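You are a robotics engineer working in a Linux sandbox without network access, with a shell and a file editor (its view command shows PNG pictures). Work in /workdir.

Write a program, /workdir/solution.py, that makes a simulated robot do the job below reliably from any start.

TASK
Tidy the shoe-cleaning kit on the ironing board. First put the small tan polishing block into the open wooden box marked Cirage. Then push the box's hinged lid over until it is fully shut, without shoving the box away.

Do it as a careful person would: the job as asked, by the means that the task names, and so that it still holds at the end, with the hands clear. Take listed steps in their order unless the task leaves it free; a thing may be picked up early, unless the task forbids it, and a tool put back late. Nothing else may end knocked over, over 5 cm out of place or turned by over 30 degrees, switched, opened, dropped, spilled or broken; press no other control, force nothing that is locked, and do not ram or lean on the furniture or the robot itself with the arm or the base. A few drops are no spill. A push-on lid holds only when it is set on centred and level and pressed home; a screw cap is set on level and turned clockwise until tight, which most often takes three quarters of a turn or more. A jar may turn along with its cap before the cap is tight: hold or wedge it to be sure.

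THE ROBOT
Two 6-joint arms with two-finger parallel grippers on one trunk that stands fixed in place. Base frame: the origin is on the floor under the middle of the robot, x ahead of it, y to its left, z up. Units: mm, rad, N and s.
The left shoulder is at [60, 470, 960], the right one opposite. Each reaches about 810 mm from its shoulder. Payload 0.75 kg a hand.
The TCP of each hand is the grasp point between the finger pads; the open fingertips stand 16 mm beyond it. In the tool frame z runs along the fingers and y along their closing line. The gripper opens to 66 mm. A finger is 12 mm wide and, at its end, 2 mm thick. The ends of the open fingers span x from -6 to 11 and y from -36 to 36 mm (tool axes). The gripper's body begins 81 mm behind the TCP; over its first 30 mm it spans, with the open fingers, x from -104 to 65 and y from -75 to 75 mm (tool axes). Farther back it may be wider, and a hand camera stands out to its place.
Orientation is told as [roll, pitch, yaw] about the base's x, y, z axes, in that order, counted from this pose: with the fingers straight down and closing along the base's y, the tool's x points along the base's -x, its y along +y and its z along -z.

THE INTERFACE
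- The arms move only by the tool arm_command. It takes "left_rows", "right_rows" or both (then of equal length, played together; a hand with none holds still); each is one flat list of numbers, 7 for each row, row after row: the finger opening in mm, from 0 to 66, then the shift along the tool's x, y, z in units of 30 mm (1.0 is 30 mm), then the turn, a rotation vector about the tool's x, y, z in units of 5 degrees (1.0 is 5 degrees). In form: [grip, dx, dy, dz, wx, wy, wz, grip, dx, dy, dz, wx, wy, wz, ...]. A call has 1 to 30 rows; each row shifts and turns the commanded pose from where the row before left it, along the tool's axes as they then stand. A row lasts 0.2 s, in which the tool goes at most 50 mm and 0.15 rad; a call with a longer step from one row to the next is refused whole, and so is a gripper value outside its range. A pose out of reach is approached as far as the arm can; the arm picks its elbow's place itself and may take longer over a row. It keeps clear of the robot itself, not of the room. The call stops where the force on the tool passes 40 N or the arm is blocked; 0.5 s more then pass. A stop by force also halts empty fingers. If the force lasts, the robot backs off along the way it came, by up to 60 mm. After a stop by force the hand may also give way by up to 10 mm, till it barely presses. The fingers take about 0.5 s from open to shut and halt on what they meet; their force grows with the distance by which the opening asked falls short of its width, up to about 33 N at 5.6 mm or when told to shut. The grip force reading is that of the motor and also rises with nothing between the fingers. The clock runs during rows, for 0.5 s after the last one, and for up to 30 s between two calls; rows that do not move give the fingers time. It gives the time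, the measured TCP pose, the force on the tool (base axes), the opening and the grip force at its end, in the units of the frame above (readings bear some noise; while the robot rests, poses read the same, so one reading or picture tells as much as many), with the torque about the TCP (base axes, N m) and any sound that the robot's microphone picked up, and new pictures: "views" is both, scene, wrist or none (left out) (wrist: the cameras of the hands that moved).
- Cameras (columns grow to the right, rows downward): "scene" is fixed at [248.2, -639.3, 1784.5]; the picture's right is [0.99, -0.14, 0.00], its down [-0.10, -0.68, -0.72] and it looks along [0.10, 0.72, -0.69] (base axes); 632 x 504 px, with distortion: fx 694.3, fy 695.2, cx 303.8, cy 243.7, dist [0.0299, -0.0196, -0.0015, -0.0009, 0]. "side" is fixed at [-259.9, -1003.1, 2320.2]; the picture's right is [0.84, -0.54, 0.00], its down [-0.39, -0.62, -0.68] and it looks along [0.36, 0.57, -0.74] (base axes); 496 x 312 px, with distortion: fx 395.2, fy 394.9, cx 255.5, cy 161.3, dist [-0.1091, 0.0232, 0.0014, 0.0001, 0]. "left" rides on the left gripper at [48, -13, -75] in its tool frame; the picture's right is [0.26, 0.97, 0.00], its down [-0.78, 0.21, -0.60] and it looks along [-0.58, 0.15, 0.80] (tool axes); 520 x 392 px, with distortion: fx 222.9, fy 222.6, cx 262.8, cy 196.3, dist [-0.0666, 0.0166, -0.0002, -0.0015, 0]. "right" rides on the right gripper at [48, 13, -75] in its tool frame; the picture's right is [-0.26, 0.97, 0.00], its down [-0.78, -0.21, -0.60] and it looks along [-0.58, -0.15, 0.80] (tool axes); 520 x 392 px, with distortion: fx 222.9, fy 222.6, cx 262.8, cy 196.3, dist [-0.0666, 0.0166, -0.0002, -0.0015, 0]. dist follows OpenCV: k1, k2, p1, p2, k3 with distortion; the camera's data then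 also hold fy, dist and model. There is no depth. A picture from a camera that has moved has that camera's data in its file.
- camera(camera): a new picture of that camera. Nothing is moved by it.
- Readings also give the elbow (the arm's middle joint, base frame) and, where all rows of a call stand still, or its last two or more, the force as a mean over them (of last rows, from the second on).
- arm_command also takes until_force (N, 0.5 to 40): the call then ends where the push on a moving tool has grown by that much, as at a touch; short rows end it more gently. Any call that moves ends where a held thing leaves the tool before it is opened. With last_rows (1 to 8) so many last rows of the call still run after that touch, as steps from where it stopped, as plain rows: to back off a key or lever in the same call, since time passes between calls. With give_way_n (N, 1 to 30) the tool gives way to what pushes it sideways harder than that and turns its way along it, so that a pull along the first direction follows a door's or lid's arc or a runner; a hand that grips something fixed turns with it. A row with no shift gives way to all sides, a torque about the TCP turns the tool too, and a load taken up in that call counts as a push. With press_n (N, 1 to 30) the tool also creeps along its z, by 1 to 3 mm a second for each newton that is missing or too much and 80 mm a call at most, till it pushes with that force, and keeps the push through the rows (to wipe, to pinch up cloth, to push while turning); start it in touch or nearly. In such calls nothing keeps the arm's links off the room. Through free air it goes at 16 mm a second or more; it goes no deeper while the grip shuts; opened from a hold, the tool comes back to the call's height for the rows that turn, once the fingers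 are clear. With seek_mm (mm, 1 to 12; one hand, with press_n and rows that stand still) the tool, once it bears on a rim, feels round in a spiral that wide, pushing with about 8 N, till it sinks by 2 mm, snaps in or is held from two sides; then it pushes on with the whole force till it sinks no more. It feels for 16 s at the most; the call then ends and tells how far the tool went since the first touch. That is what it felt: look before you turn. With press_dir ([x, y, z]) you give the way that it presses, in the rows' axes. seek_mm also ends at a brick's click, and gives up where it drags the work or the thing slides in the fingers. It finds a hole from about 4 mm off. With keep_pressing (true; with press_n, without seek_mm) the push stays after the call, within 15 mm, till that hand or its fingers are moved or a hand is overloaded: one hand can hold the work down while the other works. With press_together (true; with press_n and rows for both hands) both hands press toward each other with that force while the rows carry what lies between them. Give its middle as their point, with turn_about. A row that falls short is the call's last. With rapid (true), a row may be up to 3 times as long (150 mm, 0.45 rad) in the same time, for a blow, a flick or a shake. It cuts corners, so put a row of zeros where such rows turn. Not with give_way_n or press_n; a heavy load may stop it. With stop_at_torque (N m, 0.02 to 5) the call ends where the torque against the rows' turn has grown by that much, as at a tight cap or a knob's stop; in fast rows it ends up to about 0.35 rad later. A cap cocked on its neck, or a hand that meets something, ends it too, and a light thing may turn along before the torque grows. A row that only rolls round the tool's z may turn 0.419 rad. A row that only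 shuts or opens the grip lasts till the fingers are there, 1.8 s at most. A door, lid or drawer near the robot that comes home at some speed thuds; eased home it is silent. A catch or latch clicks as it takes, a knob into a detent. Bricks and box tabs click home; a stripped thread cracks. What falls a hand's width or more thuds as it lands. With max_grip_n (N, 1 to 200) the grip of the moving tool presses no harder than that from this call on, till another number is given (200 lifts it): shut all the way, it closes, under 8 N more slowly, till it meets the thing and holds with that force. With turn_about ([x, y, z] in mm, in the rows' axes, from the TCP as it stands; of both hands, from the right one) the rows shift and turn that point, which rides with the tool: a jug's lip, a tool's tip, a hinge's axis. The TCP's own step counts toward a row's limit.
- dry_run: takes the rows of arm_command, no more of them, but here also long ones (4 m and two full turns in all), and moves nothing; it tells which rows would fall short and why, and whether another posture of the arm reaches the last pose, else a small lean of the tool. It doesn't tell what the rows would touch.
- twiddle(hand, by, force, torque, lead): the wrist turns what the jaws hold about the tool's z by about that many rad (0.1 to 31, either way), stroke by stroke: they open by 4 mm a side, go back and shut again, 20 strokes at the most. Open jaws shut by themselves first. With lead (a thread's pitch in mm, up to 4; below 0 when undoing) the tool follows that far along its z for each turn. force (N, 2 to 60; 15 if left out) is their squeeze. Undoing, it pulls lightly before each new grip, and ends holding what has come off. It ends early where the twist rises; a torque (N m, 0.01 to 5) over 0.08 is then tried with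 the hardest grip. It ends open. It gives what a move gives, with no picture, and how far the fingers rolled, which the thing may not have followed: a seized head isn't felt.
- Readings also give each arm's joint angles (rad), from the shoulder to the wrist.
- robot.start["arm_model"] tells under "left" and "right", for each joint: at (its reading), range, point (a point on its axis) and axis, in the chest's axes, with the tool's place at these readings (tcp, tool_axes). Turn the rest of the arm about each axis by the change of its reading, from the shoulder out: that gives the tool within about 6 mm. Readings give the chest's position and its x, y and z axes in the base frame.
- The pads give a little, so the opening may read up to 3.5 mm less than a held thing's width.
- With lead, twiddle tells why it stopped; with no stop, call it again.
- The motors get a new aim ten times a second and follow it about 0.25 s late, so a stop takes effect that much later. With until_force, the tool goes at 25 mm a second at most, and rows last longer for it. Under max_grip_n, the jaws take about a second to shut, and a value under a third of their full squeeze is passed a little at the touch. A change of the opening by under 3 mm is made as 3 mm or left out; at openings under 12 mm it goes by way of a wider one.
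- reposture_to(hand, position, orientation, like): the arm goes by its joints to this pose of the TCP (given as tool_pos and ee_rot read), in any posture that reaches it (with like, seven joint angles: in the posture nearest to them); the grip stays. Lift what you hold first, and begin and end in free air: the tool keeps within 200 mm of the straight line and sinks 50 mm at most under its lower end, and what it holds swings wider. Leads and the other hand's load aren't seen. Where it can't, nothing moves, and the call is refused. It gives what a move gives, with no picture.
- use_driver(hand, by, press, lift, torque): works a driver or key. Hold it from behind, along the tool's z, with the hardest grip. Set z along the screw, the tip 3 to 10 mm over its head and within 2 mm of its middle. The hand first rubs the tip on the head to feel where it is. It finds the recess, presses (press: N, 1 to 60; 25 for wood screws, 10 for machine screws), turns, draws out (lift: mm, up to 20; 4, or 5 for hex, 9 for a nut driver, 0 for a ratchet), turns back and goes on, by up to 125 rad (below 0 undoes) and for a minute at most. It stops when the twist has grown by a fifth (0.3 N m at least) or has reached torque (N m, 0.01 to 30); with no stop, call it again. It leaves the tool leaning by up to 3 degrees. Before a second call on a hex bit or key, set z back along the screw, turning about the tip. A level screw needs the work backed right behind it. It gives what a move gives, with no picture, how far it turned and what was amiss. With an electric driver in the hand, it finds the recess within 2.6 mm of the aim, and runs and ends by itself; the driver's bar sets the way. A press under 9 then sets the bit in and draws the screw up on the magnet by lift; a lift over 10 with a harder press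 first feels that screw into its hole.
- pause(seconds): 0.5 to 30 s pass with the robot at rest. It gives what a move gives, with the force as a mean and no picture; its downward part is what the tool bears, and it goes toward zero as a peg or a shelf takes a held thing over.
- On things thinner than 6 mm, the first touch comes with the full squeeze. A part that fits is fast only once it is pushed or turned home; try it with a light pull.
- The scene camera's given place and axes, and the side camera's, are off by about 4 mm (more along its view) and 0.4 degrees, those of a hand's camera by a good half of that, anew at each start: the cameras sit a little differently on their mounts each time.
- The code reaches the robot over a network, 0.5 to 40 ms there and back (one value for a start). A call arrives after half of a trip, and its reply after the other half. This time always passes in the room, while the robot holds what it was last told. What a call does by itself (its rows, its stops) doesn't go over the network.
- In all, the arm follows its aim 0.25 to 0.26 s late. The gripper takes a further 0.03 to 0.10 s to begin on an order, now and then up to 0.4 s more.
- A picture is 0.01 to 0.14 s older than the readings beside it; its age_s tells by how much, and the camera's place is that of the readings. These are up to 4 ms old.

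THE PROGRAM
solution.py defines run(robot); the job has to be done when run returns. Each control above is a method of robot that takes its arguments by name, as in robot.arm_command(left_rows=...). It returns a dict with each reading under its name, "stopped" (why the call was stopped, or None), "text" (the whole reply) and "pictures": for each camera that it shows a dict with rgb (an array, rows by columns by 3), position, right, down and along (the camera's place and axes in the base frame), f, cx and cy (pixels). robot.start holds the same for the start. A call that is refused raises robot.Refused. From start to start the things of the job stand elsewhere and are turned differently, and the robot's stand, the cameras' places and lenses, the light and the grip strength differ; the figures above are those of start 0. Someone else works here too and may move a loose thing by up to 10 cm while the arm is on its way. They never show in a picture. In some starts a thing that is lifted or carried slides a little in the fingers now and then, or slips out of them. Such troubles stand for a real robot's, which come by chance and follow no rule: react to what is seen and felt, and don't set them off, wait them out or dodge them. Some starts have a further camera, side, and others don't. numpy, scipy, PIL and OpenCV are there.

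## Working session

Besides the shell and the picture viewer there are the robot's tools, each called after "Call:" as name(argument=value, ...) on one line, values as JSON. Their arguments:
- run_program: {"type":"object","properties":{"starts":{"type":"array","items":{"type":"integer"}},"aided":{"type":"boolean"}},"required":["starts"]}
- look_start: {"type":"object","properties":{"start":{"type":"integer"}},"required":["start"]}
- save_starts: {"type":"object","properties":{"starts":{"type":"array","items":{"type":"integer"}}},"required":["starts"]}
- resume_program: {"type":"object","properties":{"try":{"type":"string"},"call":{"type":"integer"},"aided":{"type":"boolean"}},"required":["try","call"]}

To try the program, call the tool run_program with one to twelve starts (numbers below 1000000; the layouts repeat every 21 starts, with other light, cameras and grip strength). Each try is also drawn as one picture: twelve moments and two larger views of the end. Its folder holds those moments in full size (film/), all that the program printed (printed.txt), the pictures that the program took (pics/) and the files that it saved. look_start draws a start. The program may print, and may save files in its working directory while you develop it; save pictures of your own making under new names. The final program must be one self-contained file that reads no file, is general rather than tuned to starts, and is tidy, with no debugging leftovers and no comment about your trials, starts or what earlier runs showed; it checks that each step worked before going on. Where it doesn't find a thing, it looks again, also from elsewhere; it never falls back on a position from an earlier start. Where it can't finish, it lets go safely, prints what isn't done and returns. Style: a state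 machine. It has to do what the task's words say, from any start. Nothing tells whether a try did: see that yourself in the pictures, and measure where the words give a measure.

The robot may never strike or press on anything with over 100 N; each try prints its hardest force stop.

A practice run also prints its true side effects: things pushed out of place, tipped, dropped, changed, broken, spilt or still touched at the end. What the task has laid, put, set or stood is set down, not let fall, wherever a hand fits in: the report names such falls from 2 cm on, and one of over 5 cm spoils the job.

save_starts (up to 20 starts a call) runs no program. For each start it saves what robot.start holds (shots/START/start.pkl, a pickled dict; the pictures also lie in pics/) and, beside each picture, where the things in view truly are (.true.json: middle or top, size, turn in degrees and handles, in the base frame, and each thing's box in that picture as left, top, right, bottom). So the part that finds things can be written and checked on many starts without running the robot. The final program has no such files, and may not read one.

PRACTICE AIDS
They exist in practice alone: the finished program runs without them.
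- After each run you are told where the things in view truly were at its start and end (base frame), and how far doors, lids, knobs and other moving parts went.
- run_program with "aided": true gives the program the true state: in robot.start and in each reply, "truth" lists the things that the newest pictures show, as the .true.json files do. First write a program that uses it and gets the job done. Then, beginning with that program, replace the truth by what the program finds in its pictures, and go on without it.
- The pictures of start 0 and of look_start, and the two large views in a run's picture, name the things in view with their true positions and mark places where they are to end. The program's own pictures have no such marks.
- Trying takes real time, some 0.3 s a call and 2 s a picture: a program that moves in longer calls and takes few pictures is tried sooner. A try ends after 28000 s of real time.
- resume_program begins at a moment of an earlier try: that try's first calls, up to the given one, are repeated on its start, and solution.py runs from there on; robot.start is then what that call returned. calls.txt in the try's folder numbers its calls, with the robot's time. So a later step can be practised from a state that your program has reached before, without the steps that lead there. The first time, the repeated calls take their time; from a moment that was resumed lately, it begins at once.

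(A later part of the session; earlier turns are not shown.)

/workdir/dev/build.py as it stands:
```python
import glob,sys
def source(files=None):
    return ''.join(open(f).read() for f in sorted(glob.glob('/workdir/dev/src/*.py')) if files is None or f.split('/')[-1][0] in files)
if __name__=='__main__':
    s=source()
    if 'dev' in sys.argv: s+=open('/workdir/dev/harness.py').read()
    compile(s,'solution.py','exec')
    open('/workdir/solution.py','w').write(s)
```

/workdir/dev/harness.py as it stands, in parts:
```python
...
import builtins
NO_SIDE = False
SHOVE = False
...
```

```bash
cd /workdir/dev; cat src/f_poses.py
```

```text
# ---------------------------------------------------------------------------- key poses

BOX_MARGIN, BLOCK_MARGIN, BOARD_MARGIN, FURNITURE_MARGIN = 5.0, 3.0, 4.0, 14.0
GRASP_DEPTH = 23.0      # how far the fingertips reach below the block's top
SIGHT = unit([-0.3, 0, 0.95])       # tool axes: the middle of the hand camera's clear view
QUARTER_TURNS = np.round(Rotation.create_group("O").as_matrix())


class Scene:
    """Where the things are, as far as is known.

    room and box are places (x, y, yaw), lid is an angle, block is its pose while it lies and held its pose in the
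    hand while it is carried. What is not known is None. idle is the space that the resting arm takes.
    lifted tells that the block has been gripped at some time, stowed that it has been seen in the box.
    """

    def __init__(self):
        self.room = self.box = self.block = self.held = self.idle = None
        self.lid, self.lifted, self.stowed = LID_OPEN, False, False

    def block_is_lost(self):
        return self.block is None and self.held is None and not self.stowed

    def furniture(self, wary=1.0):
        room = standing(self.room)
        found = [Obstacle(part.at(room), FURNITURE_MARGIN * wary ** 0.3) for part in FURNITURE]
        found += [Obstacle(part.at(room), BOARD_MARGIN * wary) for part in (BOARD, IRON_REST)]
        return found + [Obstacle(part, FURNITURE_MARGIN) for part in (ROBOT_TABLE, self.idle) if part is not None]

    def fence_sets(self):
        """Fences, the strictest set first, that keep a held block low and over the board."""
        *sides, above = (Fence(part.at(standing(self.room)), 10.0) for part in OFF_THE_BOARD + [HIGH_OVER_BOARD])
        return [] if self.held is None else [sides + [above], sides]

    def box_parts(self, wary=1.0, hollow=False, lid=True):
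        if self.box is None:
            return [Obstacle(ANYWHERE_ON_BOARD.at(standing(self.room)), BOX_MARGIN)]
        parts = BOX_WALLS if hollow else [BOX_BODY]
        if lid:
            parts = parts + [part.at(lid_frame(self.lid)) for part in (LID, LID_TAB)]
        return [Obstacle(part.at(standing(self.box)), BOX_MARGIN * wary) for part in parts]

    def loose_things(self, wary=1.0, hollow=False, block=True):
        found = self.box_parts(wary, hollow)
        if block and self.block is not None:
            found.append(Obstacle(Cuboid(self.block, BLOCK_HALF), BLOCK_MARGIN * wary))
        return found

    def obstacles(self, wary=1.0, hollow=False, block=True):
        return self.furniture(wary) + self.loose_things(wary, hollow, block)


def leaning(samples):
    """Rotations for rows of (yaw, lean about x, lean about y)."""
    return turn(samples[:, 1:2] * X + samples[:, 2:3] * Y) @ turn(samples[:, :1] * Z)


def squared(rotations):
    """The nearest rotations by whole quarter turns."""
    return QUARTER_TURNS[np.argmax(np.einsum("...ij,kij->...k", rotations, QUARTER_TURNS), axis=-1)]


def height_of(rotations):
    """How far the block's middle lies over its lowest point."""
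    return np.abs(rotations[..., 2, :]) @ BLOCK_HALF


def sweep(q, other):
    return np.linalg.norm((q - other) * JOINT_SWEEP, axis=-1)


def choose_view(space, targets, screens, near, tried, rng):
    """A posture, close to near, in which the hand camera sees the targets from a new side.

    screens are the (body, pose) pairs that may hide targets; tried are the places it has looked from.
    """
    camera, middle = space.model.camera, targets.mean(axis=0)

    def rate(samples):
        rotations = leaning(samples) @ DOWN
        eyes = middle + samples[:, 4:6] @ (X, Y) - samples[:, 3:4] * (rotations @ SIGHT)
        poses = frame(rotations, eyes - rotations @ camera)
        q, cost = space.rate(poses)
        x, y, z = np.moveaxis(apply(inverse(poses), targets) - camera, -1, 0)
        outside = np.maximum(np.abs(np.arctan2(-x, z) - 0.3) - 0.22, 0) + np.maximum(np.abs(np.arctan2(y, z)) - 0.5, 0)
        unseen = hidden(np.tile(targets, (len(eyes), 1)), np.repeat(eyes, len(targets), axis=0), screens)
        cost += 60 * np.mean(outside + unseen.reshape(outside.shape), axis=1) + sweep(q, near) / 100
        cost += ((samples[:, 3] - 250) / 60) ** 2
        return q, cost + sum(30 * np.exp(-np.sum((eyes - eye) ** 2, axis=1) / 120 ** 2) for eye in tried)

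    sample, _ = evolve(lambda samples: rate(samples)[1], (-np.pi, -1.1, -1.1, 180, -90, -90),
                       (np.pi, 1.1, 1.1, 480, 90, 90), rng, rounds=30)
    return rate(sample[None])[0][0]


def grips(block):
    """The ways to take the block from above: the tool's axes in the block's frame, and the free length."""
    axis = np.abs(block[2, :3]).argmax()
    up = np.eye(3)[axis] * np.sign(block[2, axis])
    for closing in (Y, Z):
        if not closing @ up:
            for side in (-1, 1):
                axes = np.array([np.cross(side * closing, -up), side * closing, -up]).T
                yield axes, np.abs(axes[:, 0]) @ BLOCK_HALF


def held_poses(axes, samples):
    """The block's poses in the hand for rows of (shift along the block, pitch of the hand)."""
    top = np.abs(axes[:, 2]) @ BLOCK_HALF
    tips = samples[:, :1] * axes[:, 0] + (GRASP_DEPTH - top - 6 * np.abs(np.sin(samples[:, 1:2]))) * axes[:, 2]
    return inverse(frame(axes @ turn(samples[:, 1:2] * Y), tips) @ shifted(z=-FINGER_TIP))


class Placing:
    """Rates ways to lay the block into the box, with the fingers closing along the box's length.

    A sample is (x, y, yaw, lean x, lean y) of the block in the box's frame, the gap under it,
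    and the shift and lean (x, y, lean x, lean y) of the hand where it enters over the rim.
    """

    LOW = np.array([-45, -25, -0.6, -0.6, -0.6, 1, -35, -30, -0.8, -0.8])
    HIGH = np.array([45, 25, 0.6, 0.6, 0.6, 25, 35, 30, 0.8, 0.8])
    FACINGS = (np.pi / 2, -np.pi / 2)
    STAGES = np.array([0, 0.3, 0.55, 0.8, 1])[:, None, None]

    def __init__(self, model, scene, facing):
        self.model, self.box, self.facing = model, standing(scene.box), facing
        self.space = Space(model, scene.obstacles(hollow=True, block=False), GRIP_RELEASE)
        self.around = scene.box_parts(hollow=True)

    def poses(self, samples, held):
        """The tool's poses at the box's floor and over its rim, and how far the block's middle falls."""
        posture = DOWN @ squared(held[..., :3, :3])
        lying = leaning(samples[:, 2:5] + self.facing * X) @ posture
        fall = height_of(lying) + samples[:, 5] - height_of(posture)
        low = frame(lying, np.c_[samples[:, :2], BOX_WALL + height_of(lying) + samples[:, 5]])
        over = turn(samples[:, 8:9] * X + samples[:, 9:10] * Y) @ lying
        high = frame(over, np.c_[samples[:, :2] + samples[:, 6:8], BOX_HEIGHT + 18 + height_of(over)])
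        return self.box @ low @ inverse(held), self.box @ high @ inverse(held), fall

    def rate(self, samples, held):
        """Postures at the box's floor and over its rim, and the costs."""
        low, high, fall = self.poses(samples, held)
        (q_low, cost_low), (q_high, cost_high) = self.space.rate(low), self.space.rate(high)
        cost = cost_low + 0.4 * cost_high + (fall / 7) ** 2 + np.maximum(fall - 14, 0) * 4
        good = np.flatnonzero(cost < 1000)
        cost[cost >= 1000] += 1000
        if len(good):
            q = (q_low[good] + self.STAGES * (q_high - q_low)[good]).reshape(-1, 6)
            blocks = self.model.tool(q) @ np.tile(np.broadcast_to(held, low.shape)[good], (len(self.STAGES), 1, 1))
            centres = apply(blocks, BLOCK_SPHERES[:, :3])
            crowding = crowding_of(np.hstack([(cuboid.distances(centres) - BLOCK_SPHERES[:, 3]) / margin
                                              for cuboid, margin in self.around]))
            crowding[len(good):-len(good)] += self.space.crowding(q[len(good):-len(good)])
            cost[good] += 0.4 * np.minimum(crowding.reshape(-1, len(good)).sum(axis=0), 1000)
            cost[good] += sweep(q_high, q_low)[good] / 100
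        return q_low, q_high, cost


Grasp = namedtuple("Grasp", "held tightness cost")
Laying = namedtuple("Laying", "facing sample low high cost")
Stroke = namedtuple("Stroke", "sample path cost")


def cheapest(choices):
    return min(choices, key=lambda choice: choice.cost)


def persist(search, good_enough):
    """Repeats a search, which may get caught in a poor choice, while its result is within reach but dear."""
    best = search()
    for _ in range(3):
        if good_enough < best.cost < 1000:
            best = cheapest([best, search()])
    return best


def choose_grasp(model, scene, rng):
    """The block's pose in the hand that serves best both to take it and to lay it into the box."""
    space, options = Space(model, scene.obstacles(block=False), GRIP_OPEN), list(grips(scene.block))

    def choose(placing):
        def rate(samples):
            helds = np.array([held_poses(axes, samples[:, :2] * (length, 1)) for axes, length in options])
            q, costs = space.rate(scene.block @ inverse(helds))
            _, q_high, cost = placing.rate(samples[:, 2:], helds[0])
            costs = costs + sweep(q, q_high) / 150
            return (helds[costs.argmin(axis=0), np.arange(len(samples))],
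                    costs.min(axis=0) + cost + 8 * samples[:, 0] ** 2 + 3 * samples[:, 1] ** 2)

        sample, cost = evolve(lambda samples: rate(samples)[1], np.r_[-0.45, -0.6, Placing.LOW],
                              np.r_[0.45, 0.6, Placing.HIGH], rng)
        held = rate(sample[None])[0][0]
        return Grasp(held, space.rate(scene.block @ inverse(held))[1], cost)

    return persist(lambda: cheapest(choose(Placing(model, scene, facing)) for facing in Placing.FACINGS), 24)


def choose_laying(model, scene, rng, like=None):
    """How to lay the block, as it is held, into the box; with like, close to that earlier choice."""
    def choose(facing, near=None):
        placing = Placing(model, scene, facing)
        sample, cost = evolve(lambda samples: placing.rate(samples, scene.held)[2],
                              Placing.LOW, Placing.HIGH, rng, near)
        low, high, _ = placing.rate(sample[None], scene.held)
        return Laying(facing, sample, low[0], high[0], cost)

    if like:
        return choose(like.facing, like.sample)
    return persist(lambda: cheapest(choose(facing) for facing in Placing.FACINGS), 18)


def choose_setting_down(model, scene, near, rng):
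    """A posture that sets the held block down on a free part of the board close to near, and its cost."""
    space, room = Space(model, scene.obstacles(), GRIP_OPEN, scene.held), standing(scene.room)
    posture = DOWN @ squared(scene.held[:3, :3])

    def rate(samples):
        blocks = room @ frame(turn(samples[:, 2:] * Z) @ posture, samples * (X + Y) + (height_of(posture) + 2) * Z)
        q, cost = space.rate(blocks @ inverse(scene.held))
        return q, cost + np.linalg.norm(blocks[:, :3, 3] - near, axis=1) / 10

    (x, y, _), (far_x, far_y, _) = WELL_ON_BOARD.corners()[[0, -1]]
    sample, cost = evolve(lambda samples: rate(samples)[1], (x, y, -np.pi), (far_x, far_y, np.pi), rng)
    return rate(sample[None])[0][0], cost


class Dragging:
    """Rates ways to drag the block, with the shut fingertips pressed on its top, to where the hand can grip it.

    A sample is the hand's (yaw, lean x, lean y), and the stroke's length and direction.
    """

    LOW, HIGH = (-np.pi, -0.95, -0.95, 30, -4), (np.pi, 0.95, 0.95, 160, 4)
    SHARES, HEIGHTS = np.array([(0, 25), (0, -20), (0.33, -20), (0.67, -20), (1, -20), (1, 30)]).T[..., None, None]
    TRAIL = 8.0         # the fingertips press this far behind the block's middle, so that it does not tip
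    GOOD_ENOUGH = 30

    def __init__(self, model, scene):
        self.block, self.box = scene.block, BOX_BODY.at(standing(scene.box))
        self.board = WELL_ON_BOARD.at(standing(scene.room))
        self.shut, self.open = (Space(model, scene.obstacles(block=False), grip) for grip in (GRIP_SHUT, GRIP_OPEN))
        self.helds = np.array([held_poses(axes, grid([0], (-0.25, 0.25))) for axes, _ in grips(scene.block)])

    def rate(self, samples):
        """Postures (stages x samples) and costs."""
        ways = turn(samples[:, 4:] * Z) @ X
        shifts = self.SHARES * samples[:, 3:4] * ways
        tips = self.block[:3, 3] + (height_of(self.block[:3, :3]) + self.HEIGHTS) * Z + shifts - self.TRAIL * ways
        q, cost = self.shut.rate(frame(leaning(samples) @ DOWN, tips) @ shifted(z=-FINGER_TIP))
        cost = cost.max(axis=0) + sweep(q[1:], q[:-1]).sum(axis=0) / 30
        cost += 300 * np.maximum(np.linalg.norm(samples[:, 1:3], axis=1) - 0.8, 0) ** 2

        blocks = frame(origin=shifts[1:-1]) @ self.block
        gaps = self.box.distances(apply(blocks, BLOCK_SPHERES[:, :3])).min(axis=-1) - BLOCK_SPHERES[0, 3]
        cost += 10 * np.maximum(np.minimum(gaps[0] + 4, 15) - gaps[1:].min(axis=0), 0)
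        cost += 10 * np.maximum(self.board.distances(blocks[-1, :, :3, 3]), 0)
        gripping = self.open.rate(blocks[-1] @ inverse(self.helds)[:, :, None])[1]
        return q, cost + np.minimum(gripping.mean(axis=1).min(axis=0), UNREACHED)


class Pushing:
    """Rates ways to push the lid over with one finger of the open hand on its outer face.

    A sample is the fingertip's place on the lid (along the hinge, from the hinge), the hand's (yaw, lean x, lean y)
    at the first touch, the share of the lid's turn that the hand follows, and by its sign the finger.
    """

    LOW, HIGH = (-78, 65, -np.pi, -1.6, -1.6, -0.3, -1), (78, 108, np.pi, 1.6, 1.6, 1, 1)
    RUN_UP, DRAW_BACK, GOOD_ENOUGH = 16.0, 45.0, 14

    def __init__(self, model, scene):
        self.box = standing(scene.box)
        self.space = Space(model, scene.furniture(wary=2) + scene.box_parts(wary=2, lid=False), GRIP_OPEN)
        self.fingers = hand_spheres(GRIP_OPEN, model.camera[1])[:FINGER_SPHERES]
        end = LID_FALLS - rad(17) if scene.lid > LID_FALLS else 0
        self.angles = np.r_[scene.lid, np.linspace(scene.lid, end, 5), end]

    def poses(self, samples, pushers):
        """The tool's poses (stages x samples), and how far the tip stands off the lid where a flank pushes it."""
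        lids = self.box @ lid_frame(self.angles)[:, None]
        turned = turn(np.multiply.outer(self.angles[0] - self.angles, samples[:, 5:6]) * self.box[:3, 0])
        rotations = np.swapaxes(lids[..., :3, :3], -1, -2) @ turned @ leaning(samples[:, 2:5]) @ DOWN
        local = frame(rotations, samples[:, :3] * (1, -1, 0)) @ frame(origin=-self.fingers[pushers.argmax(axis=1), :3])
        centres, radii = apply(local, self.fingers[:, :3]), self.fingers[:, 3]
        over = pushers & np.all(LID.beyond(centres)[1][..., :2] < radii[:, None], axis=-1)
        standoff = np.max(np.where(over, radii - centres[..., 2], 0), axis=-1)
        local[..., 2, 3] += LID_THICK + standoff
        local[0, :, 2, 3] += self.RUN_UP
        local[-1] = local[-1] @ shifted(z=-self.DRAW_BACK)
        return lids @ local, standoff

    def rate(self, samples):
        """Postures (stages x samples) and costs."""
        pushers = np.outer(samples[:, 6], self.fingers[:, 1]) >= 0
        poses, standoff = self.poses(samples, pushers)
        q, cost = self.space.rate(poses)
        cost = cost.max(axis=0) + cost.mean(axis=0) + sweep(q[1:], q[:-1]).sum(axis=0) / 100
        cost += (standoff.max(axis=0) / 10) ** 2 + 3 * (samples[:, 0] / 70) ** 4 + ((samples[:, 1] - 93) / 12) ** 2
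        good = np.flatnonzero(cost < 1000)
        cost[cost >= 1000] += 1000
        for stage, angle in enumerate(self.angles if len(good) else []):
            centres = self.space.centres(q[stage, good])
            gaps = self._lid_gaps(centres, angle)
            if stage:
                gaps[:, :FINGER_SPHERES] += 99 * pushers[good]
            cost[good] += 0.3 * crowding_of(gaps)
            for fallen in (0.7, 0.4) if angle < LID_FALLS + rad(10) else ():
                gaps = self._lid_gaps(centres, angle * fallen)
                cost[good] += 0.1 * crowding_of(gaps[:, FINGER_SPHERES:]) + 0.3 * (gaps.min(axis=1) < 1)
        return q, cost

    def _lid_gaps(self, centres, angle):
        lid = self.box @ lid_frame(angle)
        return (np.minimum(LID.at(lid).distances(centres), LID_TAB.at(lid).distances(centres)) - self.space.radii) / 6


def choose_stroke(strokes, near, rng, like=None):
    """The best stroke of a Dragging or a Pushing that starts close to the posture near; with like, that one anew."""
    def rate(samples):
        q, costs = strokes.rate(samples)
        return q, costs + sweep(q[0], near) / 200

    def choose():
        sample = like.sample if like else evolve(lambda samples: rate(samples)[1], strokes.LOW, strokes.HIGH, rng)[0]
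        q, costs = rate(sample[None])
        return Stroke(sample, q[:, 0], costs[0])

    return choose() if like else persist(choose, strokes.GOOD_ENOUGH)
```

```bash
cd /workdir/dev; cat src/h_watch.py src/i_job.py
```

```text
# ---------------------------------------------------------------------------- keeping watch

FIXED_DOUBT = np.array([2.5, 2.5, 2.5, 0.003, 0.003, 0.003])    # how far a fixed camera may be from its given pose
WHOLE_BLOCK = Body("tan", [Cuboid(frame(), BLOCK_HALF + 2)], 8)
CONVINCING, SURE = 0.55, 0.75                                   # shares of an outline that find their edge
LID_ANGLES = rad(np.arange(0, 101, 25))
FLAT = np.eye(3)
TUMBLED = turn(rad([(90, 0, 0), (180, 0, 0), (0, 90, 0)]))      # on its side, on its back, on end


def moved_by(pose, other):
    change = difference(pose, other)
    return np.linalg.norm(change[:3]) + 90 * np.linalg.norm(change[3:])


class Watch:
    """Keeps the scene, and what is known of the cameras' errors, up to date."""

    def __init__(self, robot, arms):
        self.robot, self.arms, self.scene = robot, {arm.side: arm for arm in arms}, Scene()
        self.cameras = {name: Camera(FIXED_DOUBT) for name in robot.start["pictures"] if name not in self.arms}
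        self.first_pictures = [self._picture(name, data) for name, data in robot.start["pictures"].items()]
        self.pictures = [picture for picture in self.first_pictures if picture.camera in self.cameras.values()]
        self.sees_box = False

    def _robot_spheres(self):
        return np.vstack([arm.spheres() for arm in self.arms.values()])

    def _picture(self, name, data):
        given = given_pose(data)
        if name in self.cameras:
            self.cameras[name].add_doubt(0.1 * FIXED_DOUBT)
            return Picture(data, self.cameras[name], lambda error: nudged(given, error),
                           self._robot_spheres() + (0, 0, 0, 12))
        arm = self.arms[name]
        reading, mount = arm.reading, inverse(arm.model.tool(arm.reading)) @ given
        return Picture(data, arm.camera, lambda error: arm.model.tool(reading + error) @ mount,
                       arm.spheres()[:FINGER_SPHERES] + (0, 0, 0, 3))

    def first_look(self):
        """Finds what the fixed cameras show."""
        scene = self.scene
        scene.room = find_room(self.first_pictures)
        box = find_box(self.pictures, scene.room, scene.lid, self._screens())
        self.sees_box = box.agreement() >= SURE
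        if self.sees_box:
            scene.box = box.values[:3]
            block = find_block(self.pictures, scene.room, self._screens(), FLAT)
            if block.agreement() >= SURE and block.length.sum() > 12:
                scene.block = lying_block(block.values, FLAT)

    def check_room(self):
        self.scene.room = find_room(self.first_pictures + self.pictures)

    def look(self, arm, doubt_lid=False):
        """Follows the things with the arm's camera and the fixed ones."""
        scene = self.scene
        self.pictures = pictures = [self._picture(name, self.robot.camera(camera=name)["pictures"][name])
                                    for name in [arm.side, *self.cameras]]
        if scene.held is not None:
            self._follow_held(pictures[0], arm.pose())
            pictures = [picture.without([(WHOLE_BLOCK, arm.pose() @ scene.held)]) for picture in pictures]
        self._follow_box(pictures, doubt_lid)
        if scene.block is not None:
            self._follow_block(pictures)

    def seek_block(self):
        """Seeks the block, which the hand camera has to show; once lifted, it may have tumbled or be on the rim."""
        scene, found = self.scene, []
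        for posture in [FLAT, *TUMBLED] if scene.lifted else [FLAT]:
            best = find_block(self.pictures, scene.room, self._screens(), posture)
            least_length, favour = (20, 1.2) if posture is FLAT else (30, 1)
            if best.agreement() >= SURE and best.length[0] > least_length:
                found.append((favour * best.score(), lying_block(best.values, posture)))
        if found:
            scene.block = max(found, key=lambda pair: pair[0])[1]
        elif scene.lifted and self.sees_box:
            scene.block = find_block_on_rim(self.pictures, scene.box)

    def clarity_in_box(self):
        """How clearly the hand camera shows the block in the box."""
        return block_shows_in_box(self.pictures[0], self.scene.box, self.scene.lid)

    def _screens(self, box=True, block=True):
        """The parts that may hide others."""
        scene = self.scene
        parts = [(CABINET_LOOK, standing(scene.room))]
        if box and scene.box is not None:
            parts += box_parts(scene.box, scene.lid)
        if block and scene.block is not None:
            parts += block_parts(scene.block)
        return parts

    def _follow_box(self, pictures, doubt_lid):
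        """Fits the box where it was; if that fails, with the lid at other angles, then all over the board."""
        scene, others = self.scene, self._screens(box=False)
        if scene.box is None:
            best = find_box(pictures, scene.room, scene.lid, others)
        else:
            best = fit_box(pictures, scene.box, scene.lid, (4, 4, 0.02, 0.04), others)
            if doubt_lid or best.least_agreement() < SURE:
                swung = [fit_box(pictures, scene.box, lid, (4, 4, 0.02, 0.2), others) for lid in LID_ANGLES]
                best = self._better(best, *swung)
            if best.least_agreement() < SURE:
                best = self._better(best, find_box(pictures, scene.room, scene.lid, others))
        self.sees_box = best.agreement() >= CONVINCING
        if self.sees_box:
            best.teach_cameras()
            scene.box, scene.lid = best.values[:3], best.values[3]

    def _better(self, found, *others):
        """Of the other fits of the box, the best if it is possible and clearly better, else the one found."""
        centres, radii = np.split(self._robot_spheres(), [3], axis=1)

        def possible(other):
            lid = LID.at(standing(other.values[:3]) @ lid_frame(other.values[3]))
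            clear_of_robot = np.all(lid.distances(centres) > radii[:, 0] - 4)
            return clear_of_robot and other.support.sum() > 0.9 * found.support.sum()

        best = max(filter(possible, others), key=Fit.score, default=found)
        return best if best.score() > found.score() + 0.05 * found.length.sum() else found

    def _follow_block(self, pictures):
        scene, block = self.scene, self.scene.block
        best = fit(pictures, lambda values: block_parts(slid(block, values)), np.zeros(3), (5, 5, 0.08),
                   self._screens(block=False))
        if best.least_agreement() < CONVINCING:
            scene.block = None
        elif best.length.sum() > 8:
            best.teach_cameras()
            scene.block = slid(block, best.values)

    def _follow_held(self, picture, tool):
        """Follows the block as it slides between the fingers."""
        held = self.scene.held
        best = fit([picture.fixed()], lambda shift: block_parts(tool @ shifted(*shift) @ held), np.zeros(3), (5, 1, 5),
                   self._screens(), FROM_FAR[4:])
        if best.agreement() >= CONVINCING and best.length.sum() > 30:
            self.scene.held = shifted(*best.values) @ held


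# ---------------------------------------------------------------------------- the job

LID_SHUT = rad(3.5)
EASY, FEASIBLE = 35, 150            # costs of a choice: no need to seek a better one; the most that is carried out
TIGHT = 40                          # the cost of a hand's place from which on the block is rather dragged clear
CLEAR, FAINT = 0.7, 0.5             # how the block has to show in the box: if it may be elsewhere, and if not
MOST_VISITS = 14                    # of any one state
RIM = grid((-BOX_HALF_X, BOX_HALF_X), (-BOX_HALF_Y, BOX_HALF_Y), [BOX_HEIGHT + 10])
FLOOR = grid((-60, 0, 60), (-40, -25, 25, 40), [38])
PATCH = grid((-50, 50), (-50, 50), [35])


class Job:
    """The state machine: each state is a method that returns the next one, or raises Upset."""

    def __init__(self, robot):
        self.robot, self.rng = robot, np.random.default_rng(0)
        self.arms = [Arm(robot, side) for side in ("left", "right")]
        self.watch = Watch(robot, self.arms)
        self.scene = self.watch.scene
        self.arm = self.grasp = self.laying = self.stroke = None
        self.last_seen = None       # where the block was when it was last in sight or in the hand
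        self.taken_from = None      # where it lay when it was gripped
        self.viewpoints = []        # from where the present search has looked
        self.laid = False           # whether the hand has let go of the block in the box
        self.clarity = 0.0          # how clearly the block has shown in the box since it was last gripped

    def run(self):
        state, visits = self.find_things, Counter()
        while state:
            visits[state] += 1
            if visits[state] > MOST_VISITS * (3 if state in (self.take_stock, self.decide) else 1):
                state = self.give_up
            try:
                state = state()
            except (Upset, self.robot.Refused) as upset:
                print(f"{state.__name__}: {upset}")
                state = self.take_stock

    # ---- states: finding out what is to be done

    def find_things(self):
        self.watch.first_look()
        return self.decide

    def take_stock(self):
        scene, arm = self.scene, self.arm
        if scene.held is not None and not self.holds_block():
            scene.held = None
        if arm:
            self.watch.look(arm, doubt_lid=scene.stowed or scene.lid < LID_FALLS)
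        if scene.block_is_lost():
            self.watch.seek_block()
        return self.back_off if arm and scene.held is None and arm.grip != GRIP_OPEN else self.decide

    def back_off(self):
        """Takes the empty hand clear of everything before it opens."""
        self.view(self.last_seen + PATCH - 16 * Z)
        self.arm.set_grip(GRIP_OPEN)
        return self.take_stock

    def decide(self):
        scene = self.scene
        shut_too_soon = scene.lid < LID_FALLS and not scene.stowed
        if not self.watch.sees_box or scene.block_is_lost() or shut_too_soon:
            return self.look_around
        self.viewpoints = []
        if scene.stowed:
            return self.plan_push if scene.lid > LID_SHUT else self.check_lid
        return self.plan_grasp if scene.held is None else self.carry_block

    def look_around(self):
        """Looks from a new side: where the block was last, into the box, then along the board."""
        scene, places, inside = self.scene, [], None
        if self.watch.sees_box and self.last_seen is not None:
            inside = apply(standing(scene.box), FLOOR) if scene.lifted else None
            around = self.last_seen * (X + Y) + BOARD_TOP * Z + PATCH
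            places = [inside, inside, around] if self.over_box(self.last_seen) else [around, inside, around]
        places += [apply(standing(scene.room) @ shifted(y=y), 2 * PATCH) for y in (-130, -330, -130, -330, -530)]
        places = [place for place in places if place is not None]
        if len(self.viewpoints) >= len(places):
            return self.end_search
        targets = places[len(self.viewpoints)]
        self.use(self.arm or min(self.arms, key=lambda arm: np.linalg.norm(arm.model.shoulder - targets[0])))
        self.view(targets, remember=True)
        if targets is inside:
            self.clarity = max(self.clarity, self.watch.clarity_in_box())
            scene.stowed = self.clarity > (FAINT if self.laid else CLEAR)
        return self.take_stock

    def end_search(self):
        """A block that is nowhere else to be seen need not show as clearly in the box."""
        if self.watch.sees_box and self.scene.block_is_lost() and self.clarity > FAINT:
            self.scene.stowed = True
            return self.decide
        return self.give_up

    def survey(self):
        """A first close look, which tells where this hand truly is."""
        scene = self.scene
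        targets = apply(standing(scene.box), RIM)
        if scene.block is None:
            self.view(targets, wary=6)
        else:
            self.view(np.vstack([targets, scene.block[:3, 3] + 0.6 * PATCH]), self.grasp_posture(60), wary=6)
        self.watch.check_room()
        self.arm.surveyed = True
        return self.decide

    # ---- states: the block

    def plan_grasp(self):
        self.grasp, arm = self.best_choice(lambda arm, scene: choose_grasp(arm.model, scene, self.rng))
        if self.arm and (self.grasp.tightness > TIGHT or self.grasp.cost > FEASIBLE):
            return self.plan_drag
        return self.go_on_with(arm, self.reach_block)

    def plan_drag(self):
        self.stroke, arm = self.best_stroke(Dragging)
        if self.stroke.cost > FEASIBLE:
            self.scene.block = None
            raise Upset("there is no room for the hand at the block")
        return self.go_on_with(arm, self.drag_block)

    def drag_block(self):
        """Drags the block out of a tight place; then it is sought anew."""
        self.arm.set_grip(GRIP_SHUT)
        self.travel(lambda: self.stroke_now(Dragging).path[0], wary=2, tolerance=4)
        self.scene.block = None
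        self.make_stroke()
        self.last_seen = self.arm.pose()[:3, 3] - 60 * Z
        return self.take_stock

    def reach_block(self):
        self.travel(lambda: self.grasp_posture(48), wary=3, tolerance=8)
        return self.take_block

    def take_block(self):
        scene, arm = self.scene, self.arm
        self.travel(lambda: self.grasp_posture(0), tolerance=4)
        self.taken_from = self.last_seen = scene.block[:3, 3]
        self.laid, self.clarity = False, 0.0
        scene.held, scene.block, scene.lifted = centred(inverse(arm.pose()) @ scene.block), None, True
        arm.set_grip(GRIP_SHUT)
        if not self.holds_block():
            arm.set_grip(GRIP_OPEN)
            raise Upset("the fingers missed the block")
        self.rise(30)
        return self.carry_block

    def carry_block(self):
        if self.block_is_sliding_out():
            return self.put_back
        self.laying = choose_laying(self.arm.model, self.scene, self.rng)
        if self.laying.cost > FEASIBLE:
            return self.put_back
        self.travel(lambda: self.laying_now().high, wary=2, tolerance=6)
        return self.lower_block

    def lower_block(self):
        self.travel(lambda: self.laying_now().low, stride=40, tolerance=4.5)
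        return self.release_block

    def release_block(self):
        self.scene.held, self.laid = None, True
        self.arm.set_grip(GRIP_RELEASE)
        self.travel(lambda: self.laying.high, tolerance=10)
        self.arm.set_grip(GRIP_OPEN)
        return self.look_around

    def put_back(self):
        """Sets the block down on the board, to take it anew."""
        self.set_down()
        return self.take_stock

    # ---- states: the lid

    def plan_push(self):
        self.stroke, arm = self.best_stroke(Pushing)
        if self.stroke.cost > FEASIBLE:
            raise Upset("there is no room for the hand at the lid")
        return self.go_on_with(arm, self.push_lid)

    def push_lid(self):
        self.travel(lambda: self.stroke_now(Pushing).path[0], wary=2, tolerance=5)
        self.make_stroke()
        return self.take_stock

    def check_lid(self):
        """Takes the hand clear, to a place from where it sees the whole lid."""
        self.view(apply(standing(self.scene.box), RIM))
        self.watch.look(self.arm, doubt_lid=True)
        return self.finish if self.watch.sees_box and self.scene.lid <= LID_SHUT else self.decide

    # ---- states: the end

    def finish(self):
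        print("The block is in the box and the lid is shut.")

    def give_up(self):
        for last_step in (self.set_down, self.park):
            for _ in range(3):
                try:
                    last_step()
                    break
                except (Upset, self.robot.Refused) as upset:
                    print(f"give_up: {upset}")
        print("Not done:", *([] if self.scene.stowed else ["putting the block into the box, and"]), "shutting the lid.")

    # ---- choices

    def best_choice(self, choose):
        """Chooses for the arm at work, and for the other one too unless that was easy; gives a choice and its arm."""
        scene, choices = copy.copy(self.scene), []
        for arm in sorted(self.arms, key=lambda arm: arm is not self.arm):
            if np.linalg.norm(scene.box[:2] - arm.model.shoulder[:2]) < 800:
                scene.idle = self.space_of_other(arm)
                choices.append((choose(arm, scene), arm))
                if arm is self.arm and choices[-1][0].cost < EASY:
                    break
        if not choices:
            raise Upset("the box is out of reach")
        return min(choices, key=lambda pair: pair[0].cost + 15 * (pair[1] is not self.arm))

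    def best_stroke(self, kind):
        return self.best_choice(lambda arm, scene: choose_stroke(kind(arm.model, scene), arm.posture(), self.rng))

    def go_on_with(self, arm, state):
        self.use(arm)
        return state if arm.surveyed else self.survey

    def space_of_other(self, arm):
        """The box around the other arm's hand and forearm while it rests."""
        other, = (one.model for one in self.arms if one is not arm)
        centres, radii = np.split(other.spheres(other.rest, GRIP_OPEN), [3], axis=1)
        high = centres[:, 2] > other.rest_tool[2, 3] - 30
        return Cuboid.between((centres - radii)[high].min(axis=0), (centres + radii)[high].max(axis=0))

    def grasp_posture(self, short):
        return self.arm.model.solve((self.scene.block @ inverse(self.grasp.held) @ shifted(z=-short))[None])[0][0]

    def laying_now(self):
        if self.block_is_sliding_out():
            raise Upset("the block is sliding out of the fingers")
        self.laying = choose_laying(self.arm.model, self.scene, self.rng, self.laying)
        if self.laying.cost > FEASIBLE:
            raise Upset("the block no longer goes in this way")
        return self.laying

    def stroke_now(self, kind):
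        self.stroke = choose_stroke(kind(self.arm.model, self.scene), self.arm.posture(), self.rng, self.stroke)
        if self.stroke.cost > FEASIBLE:
            raise Upset("there is no longer room for this stroke")
        return self.stroke

    # ---- checks

    def holds_block(self):
        width = 2 * np.abs(squared(self.scene.held[:3, :3])[1]) @ BLOCK_HALF
        return width - 6 < self.arm.opening < width + 4

    def block_is_sliding_out(self):
        """Whether only the last centimetre of the fingers still holds it, while it is not yet over the box."""
        beyond = Cuboid(self.scene.held, BLOCK_HALF).distances((FINGER_TIP - 10) * Z[None])[0]
        return beyond > 0 and not self.over_box(self.last_seen)

    def over_box(self, point):
        return np.all(BOX_BODY.at(standing(self.scene.box)).beyond(point[None])[1][0, :2] < 0)

    def look(self):
        """Looks, and tells if the block is lost or a thing has been moved."""
        scene, before = self.scene, copy.copy(self.scene)
        if scene.held is not None or scene.block is not None:
            self.last_seen = (scene.block if scene.held is None else self.arm.pose() @ scene.held)[:3, 3]
        if scene.held is not None and not self.holds_block():
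            raise Upset("the block has left the fingers")
        saw_box = self.watch.sees_box
        self.watch.look(self.arm)
        if saw_box and not (self.watch.sees_box and moved_by(standing(scene.box), standing(before.box)) < 20):
            raise Upset("the box is not where it was")
        if before.block is not None and (scene.block is None or moved_by(scene.block, before.block) > 25):
            raise Upset("the block is not where it was")

    # ---- moves

    def use(self, arm):
        if self.arm is not arm:
            self.park()
        self.arm, self.scene.idle = arm, self.space_of_other(arm)

    def park(self):
        if self.arm:
            self.travel(lambda: self.arm.model.rest, wary=3, tolerance=30)

    def make_stroke(self):
        self.arm.follow(resampled(np.vstack([self.arm.posture(), self.stroke.path[1:]]), 100), 10, 10)

    def rise(self, by):
        above = self.arm.model.solve((shifted(z=by) @ self.arm.pose())[None])[0][0]
        self.travel(lambda: above, tolerance=10)

    def set_down(self):
        scene, arm = self.scene, self.arm
        if scene.held is None:
            return
        goal, cost = choose_setting_down(arm.model, scene, self.taken_from, self.rng)
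        if cost > FEASIBLE:
            raise Upset("there is no room to set the block down")
        self.travel(lambda: goal, tolerance=4)
        scene.held = None
        arm.set_grip(GRIP_OPEN)
        self.rise(45)

    def view(self, targets, near=None, wary=4, remember=False):
        scene, arm = self.scene, self.arm
        space = Space(arm.model, scene.obstacles(wary), GRIP_OPEN, scene.held)
        screens = [] if scene.box is None else box_parts(scene.box, scene.lid)
        near = arm.posture() if near is None else near
        goal = choose_view(space, targets, screens, near, self.viewpoints, self.rng)
        if remember:
            self.viewpoints.append(apply(arm.model.tool(goal), [arm.model.camera])[0])
        self.travel(lambda: goal, wary, tolerance=25)

    def route(self, obstacles, goal, hint):
        """A finely divided path, within the strictest fences that leave room for one."""
        arm = self.arm
        for fences in self.scene.fence_sets() + [[]]:
            space = Space(arm.model, obstacles + fences, arm.opening, self.scene.held)
            path = space.route(arm.posture(), goal, self.rng, hint, 0.85 if fences else 0.55)
            if path is not None:
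                return resampled(path, 4 + int(travel(path).sum() / 3))
        raise Upset("there is no clear way")

    def travel(self, goal_now, wary=1.0, stride=80, tolerance=5):
        """Goes leg by leg to goal_now(), which is asked anew after the look that follows each leg."""
        scene, arm, rest, arrivals = self.scene, self.arm, None, 0
        for _ in range(20):
            goal = goal_now()
            if arm.distance(goal) < tolerance * (1 + 0.5 * max(arrivals - 1, 0)):
                return
            solid = Space(arm.model, scene.box_parts(), arm.opening, scene.held)
            hollow = solid.clearance(np.array([arm.posture(), goal])).min() < 0
            space = Space(arm.model, scene.obstacles(wary, hollow), arm.opening, scene.held)
            path = self.route(space.obstacles, goal, rest)
            nearness = Space(arm.model, scene.loose_things(), arm.opening, scene.held).clearance(path[1:])
            legs = np.cumsum(arm.steps(path)[0] / np.maximum(1.5 * nearness, stride))
            count = 1 + np.searchsorted(legs, legs[-1] / np.ceil(legs[-1] / 1.2) - 1e-6)
            paces = np.clip(0.8 * space.clearance(path[1:count + 1]), 8, 34 if scene.held is None else 24)
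            arm.follow(path[:count + 1], paces, max(0.7 * tolerance, 0.2 * nearness[count - 1]))
            arrivals, rest = (arrivals + 1, None) if count == len(legs) else (arrivals, path[count:])
            self.look()
        raise Upset("the hand does not get there")


def centred(held):
    """The block's pose in the hand once the jaws have squared it up between them."""
    across = held[:3, :3] @ squared(held[:3, :3])[1]
    return frame(turn(np.cross(across, Y)) @ held[:3, :3], held[:3, 3] * (X + Z))


def run(robot):
    Job(robot).run()
```

```bash
cd /workdir/dev; sed -i 's/^NO_SIDE = False/NO_SIDE = True/' harness.py; python build.py dev; grep -n "^NO_SIDE\|^SHOVE" ../solution.py; cat brief.sh; cat t_sum.py; ls ../runs | tail -5
```

```text
1897:NO_SIDE = True
1898:SHOVE = False
# brief.sh RUN [from] [to] : condensed log
cat /workdir/runs/$1*/dev.txt | grep -v '^     go [0-9]' | sed 's/box\[[^]]*\]//; s/eB \[[^]]*\]//; s/ lid \([0-9-]*\)/ l\1/; s/array//g; s/  */ /g; s/the commanded pose.*//' | cut -c1-150 | awk '/^STATE/{printf "[%s]",$2; next} {print}' | sed -n "${2:-1},${3:-999}p"
from rep import *
import os,re
for p in sorted(glob.glob('/workdir/runs/'+sys.argv[1]+'_*')):
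    G=log(os.path.basename(p)); Ls=G['looks']; txt=open(p+'/dev.txt').read()
    B=[L['truth']['shoe polish box'] for L in Ls if 'shoe polish box' in L['truth']]
    out=os.path.basename(p)[9:]+' side%d'%('side' in G['start']['pictures'])
    if B:
        b=B[-1]; k=Ls[-1]['truth']['felt polishing block']
        out+=' blk in box %s tilt %s'%(apply(inverse(standing([*b['centre'][:2],rad(b['yaw'])])),[k['centre']])[0].round().astype(int).tolist(),k['tilt'])
        out+=' box moves '+str([(i,round(float(np.linalg.norm(np.subtract(B[i]['centre'],B[i-1]['centre'])))),B[i]['yaw']-B[i-1]['yaw']) for i in range(1,len(B)) if B[i]['centre']!=B[i-1]['centre'] or B[i]['yaw']!=B[i-1]['yaw']])
    print(out,'inside',re.findall(r'go inside (\S+)',txt),'arms',''.join(s[0] for s in re.findall(r'grasp (\w+)',txt)),'pushes',txt.count('STATE push_lid'))
022_start1001
022_start1015
022_start1021
022_start1036
022_start511
```

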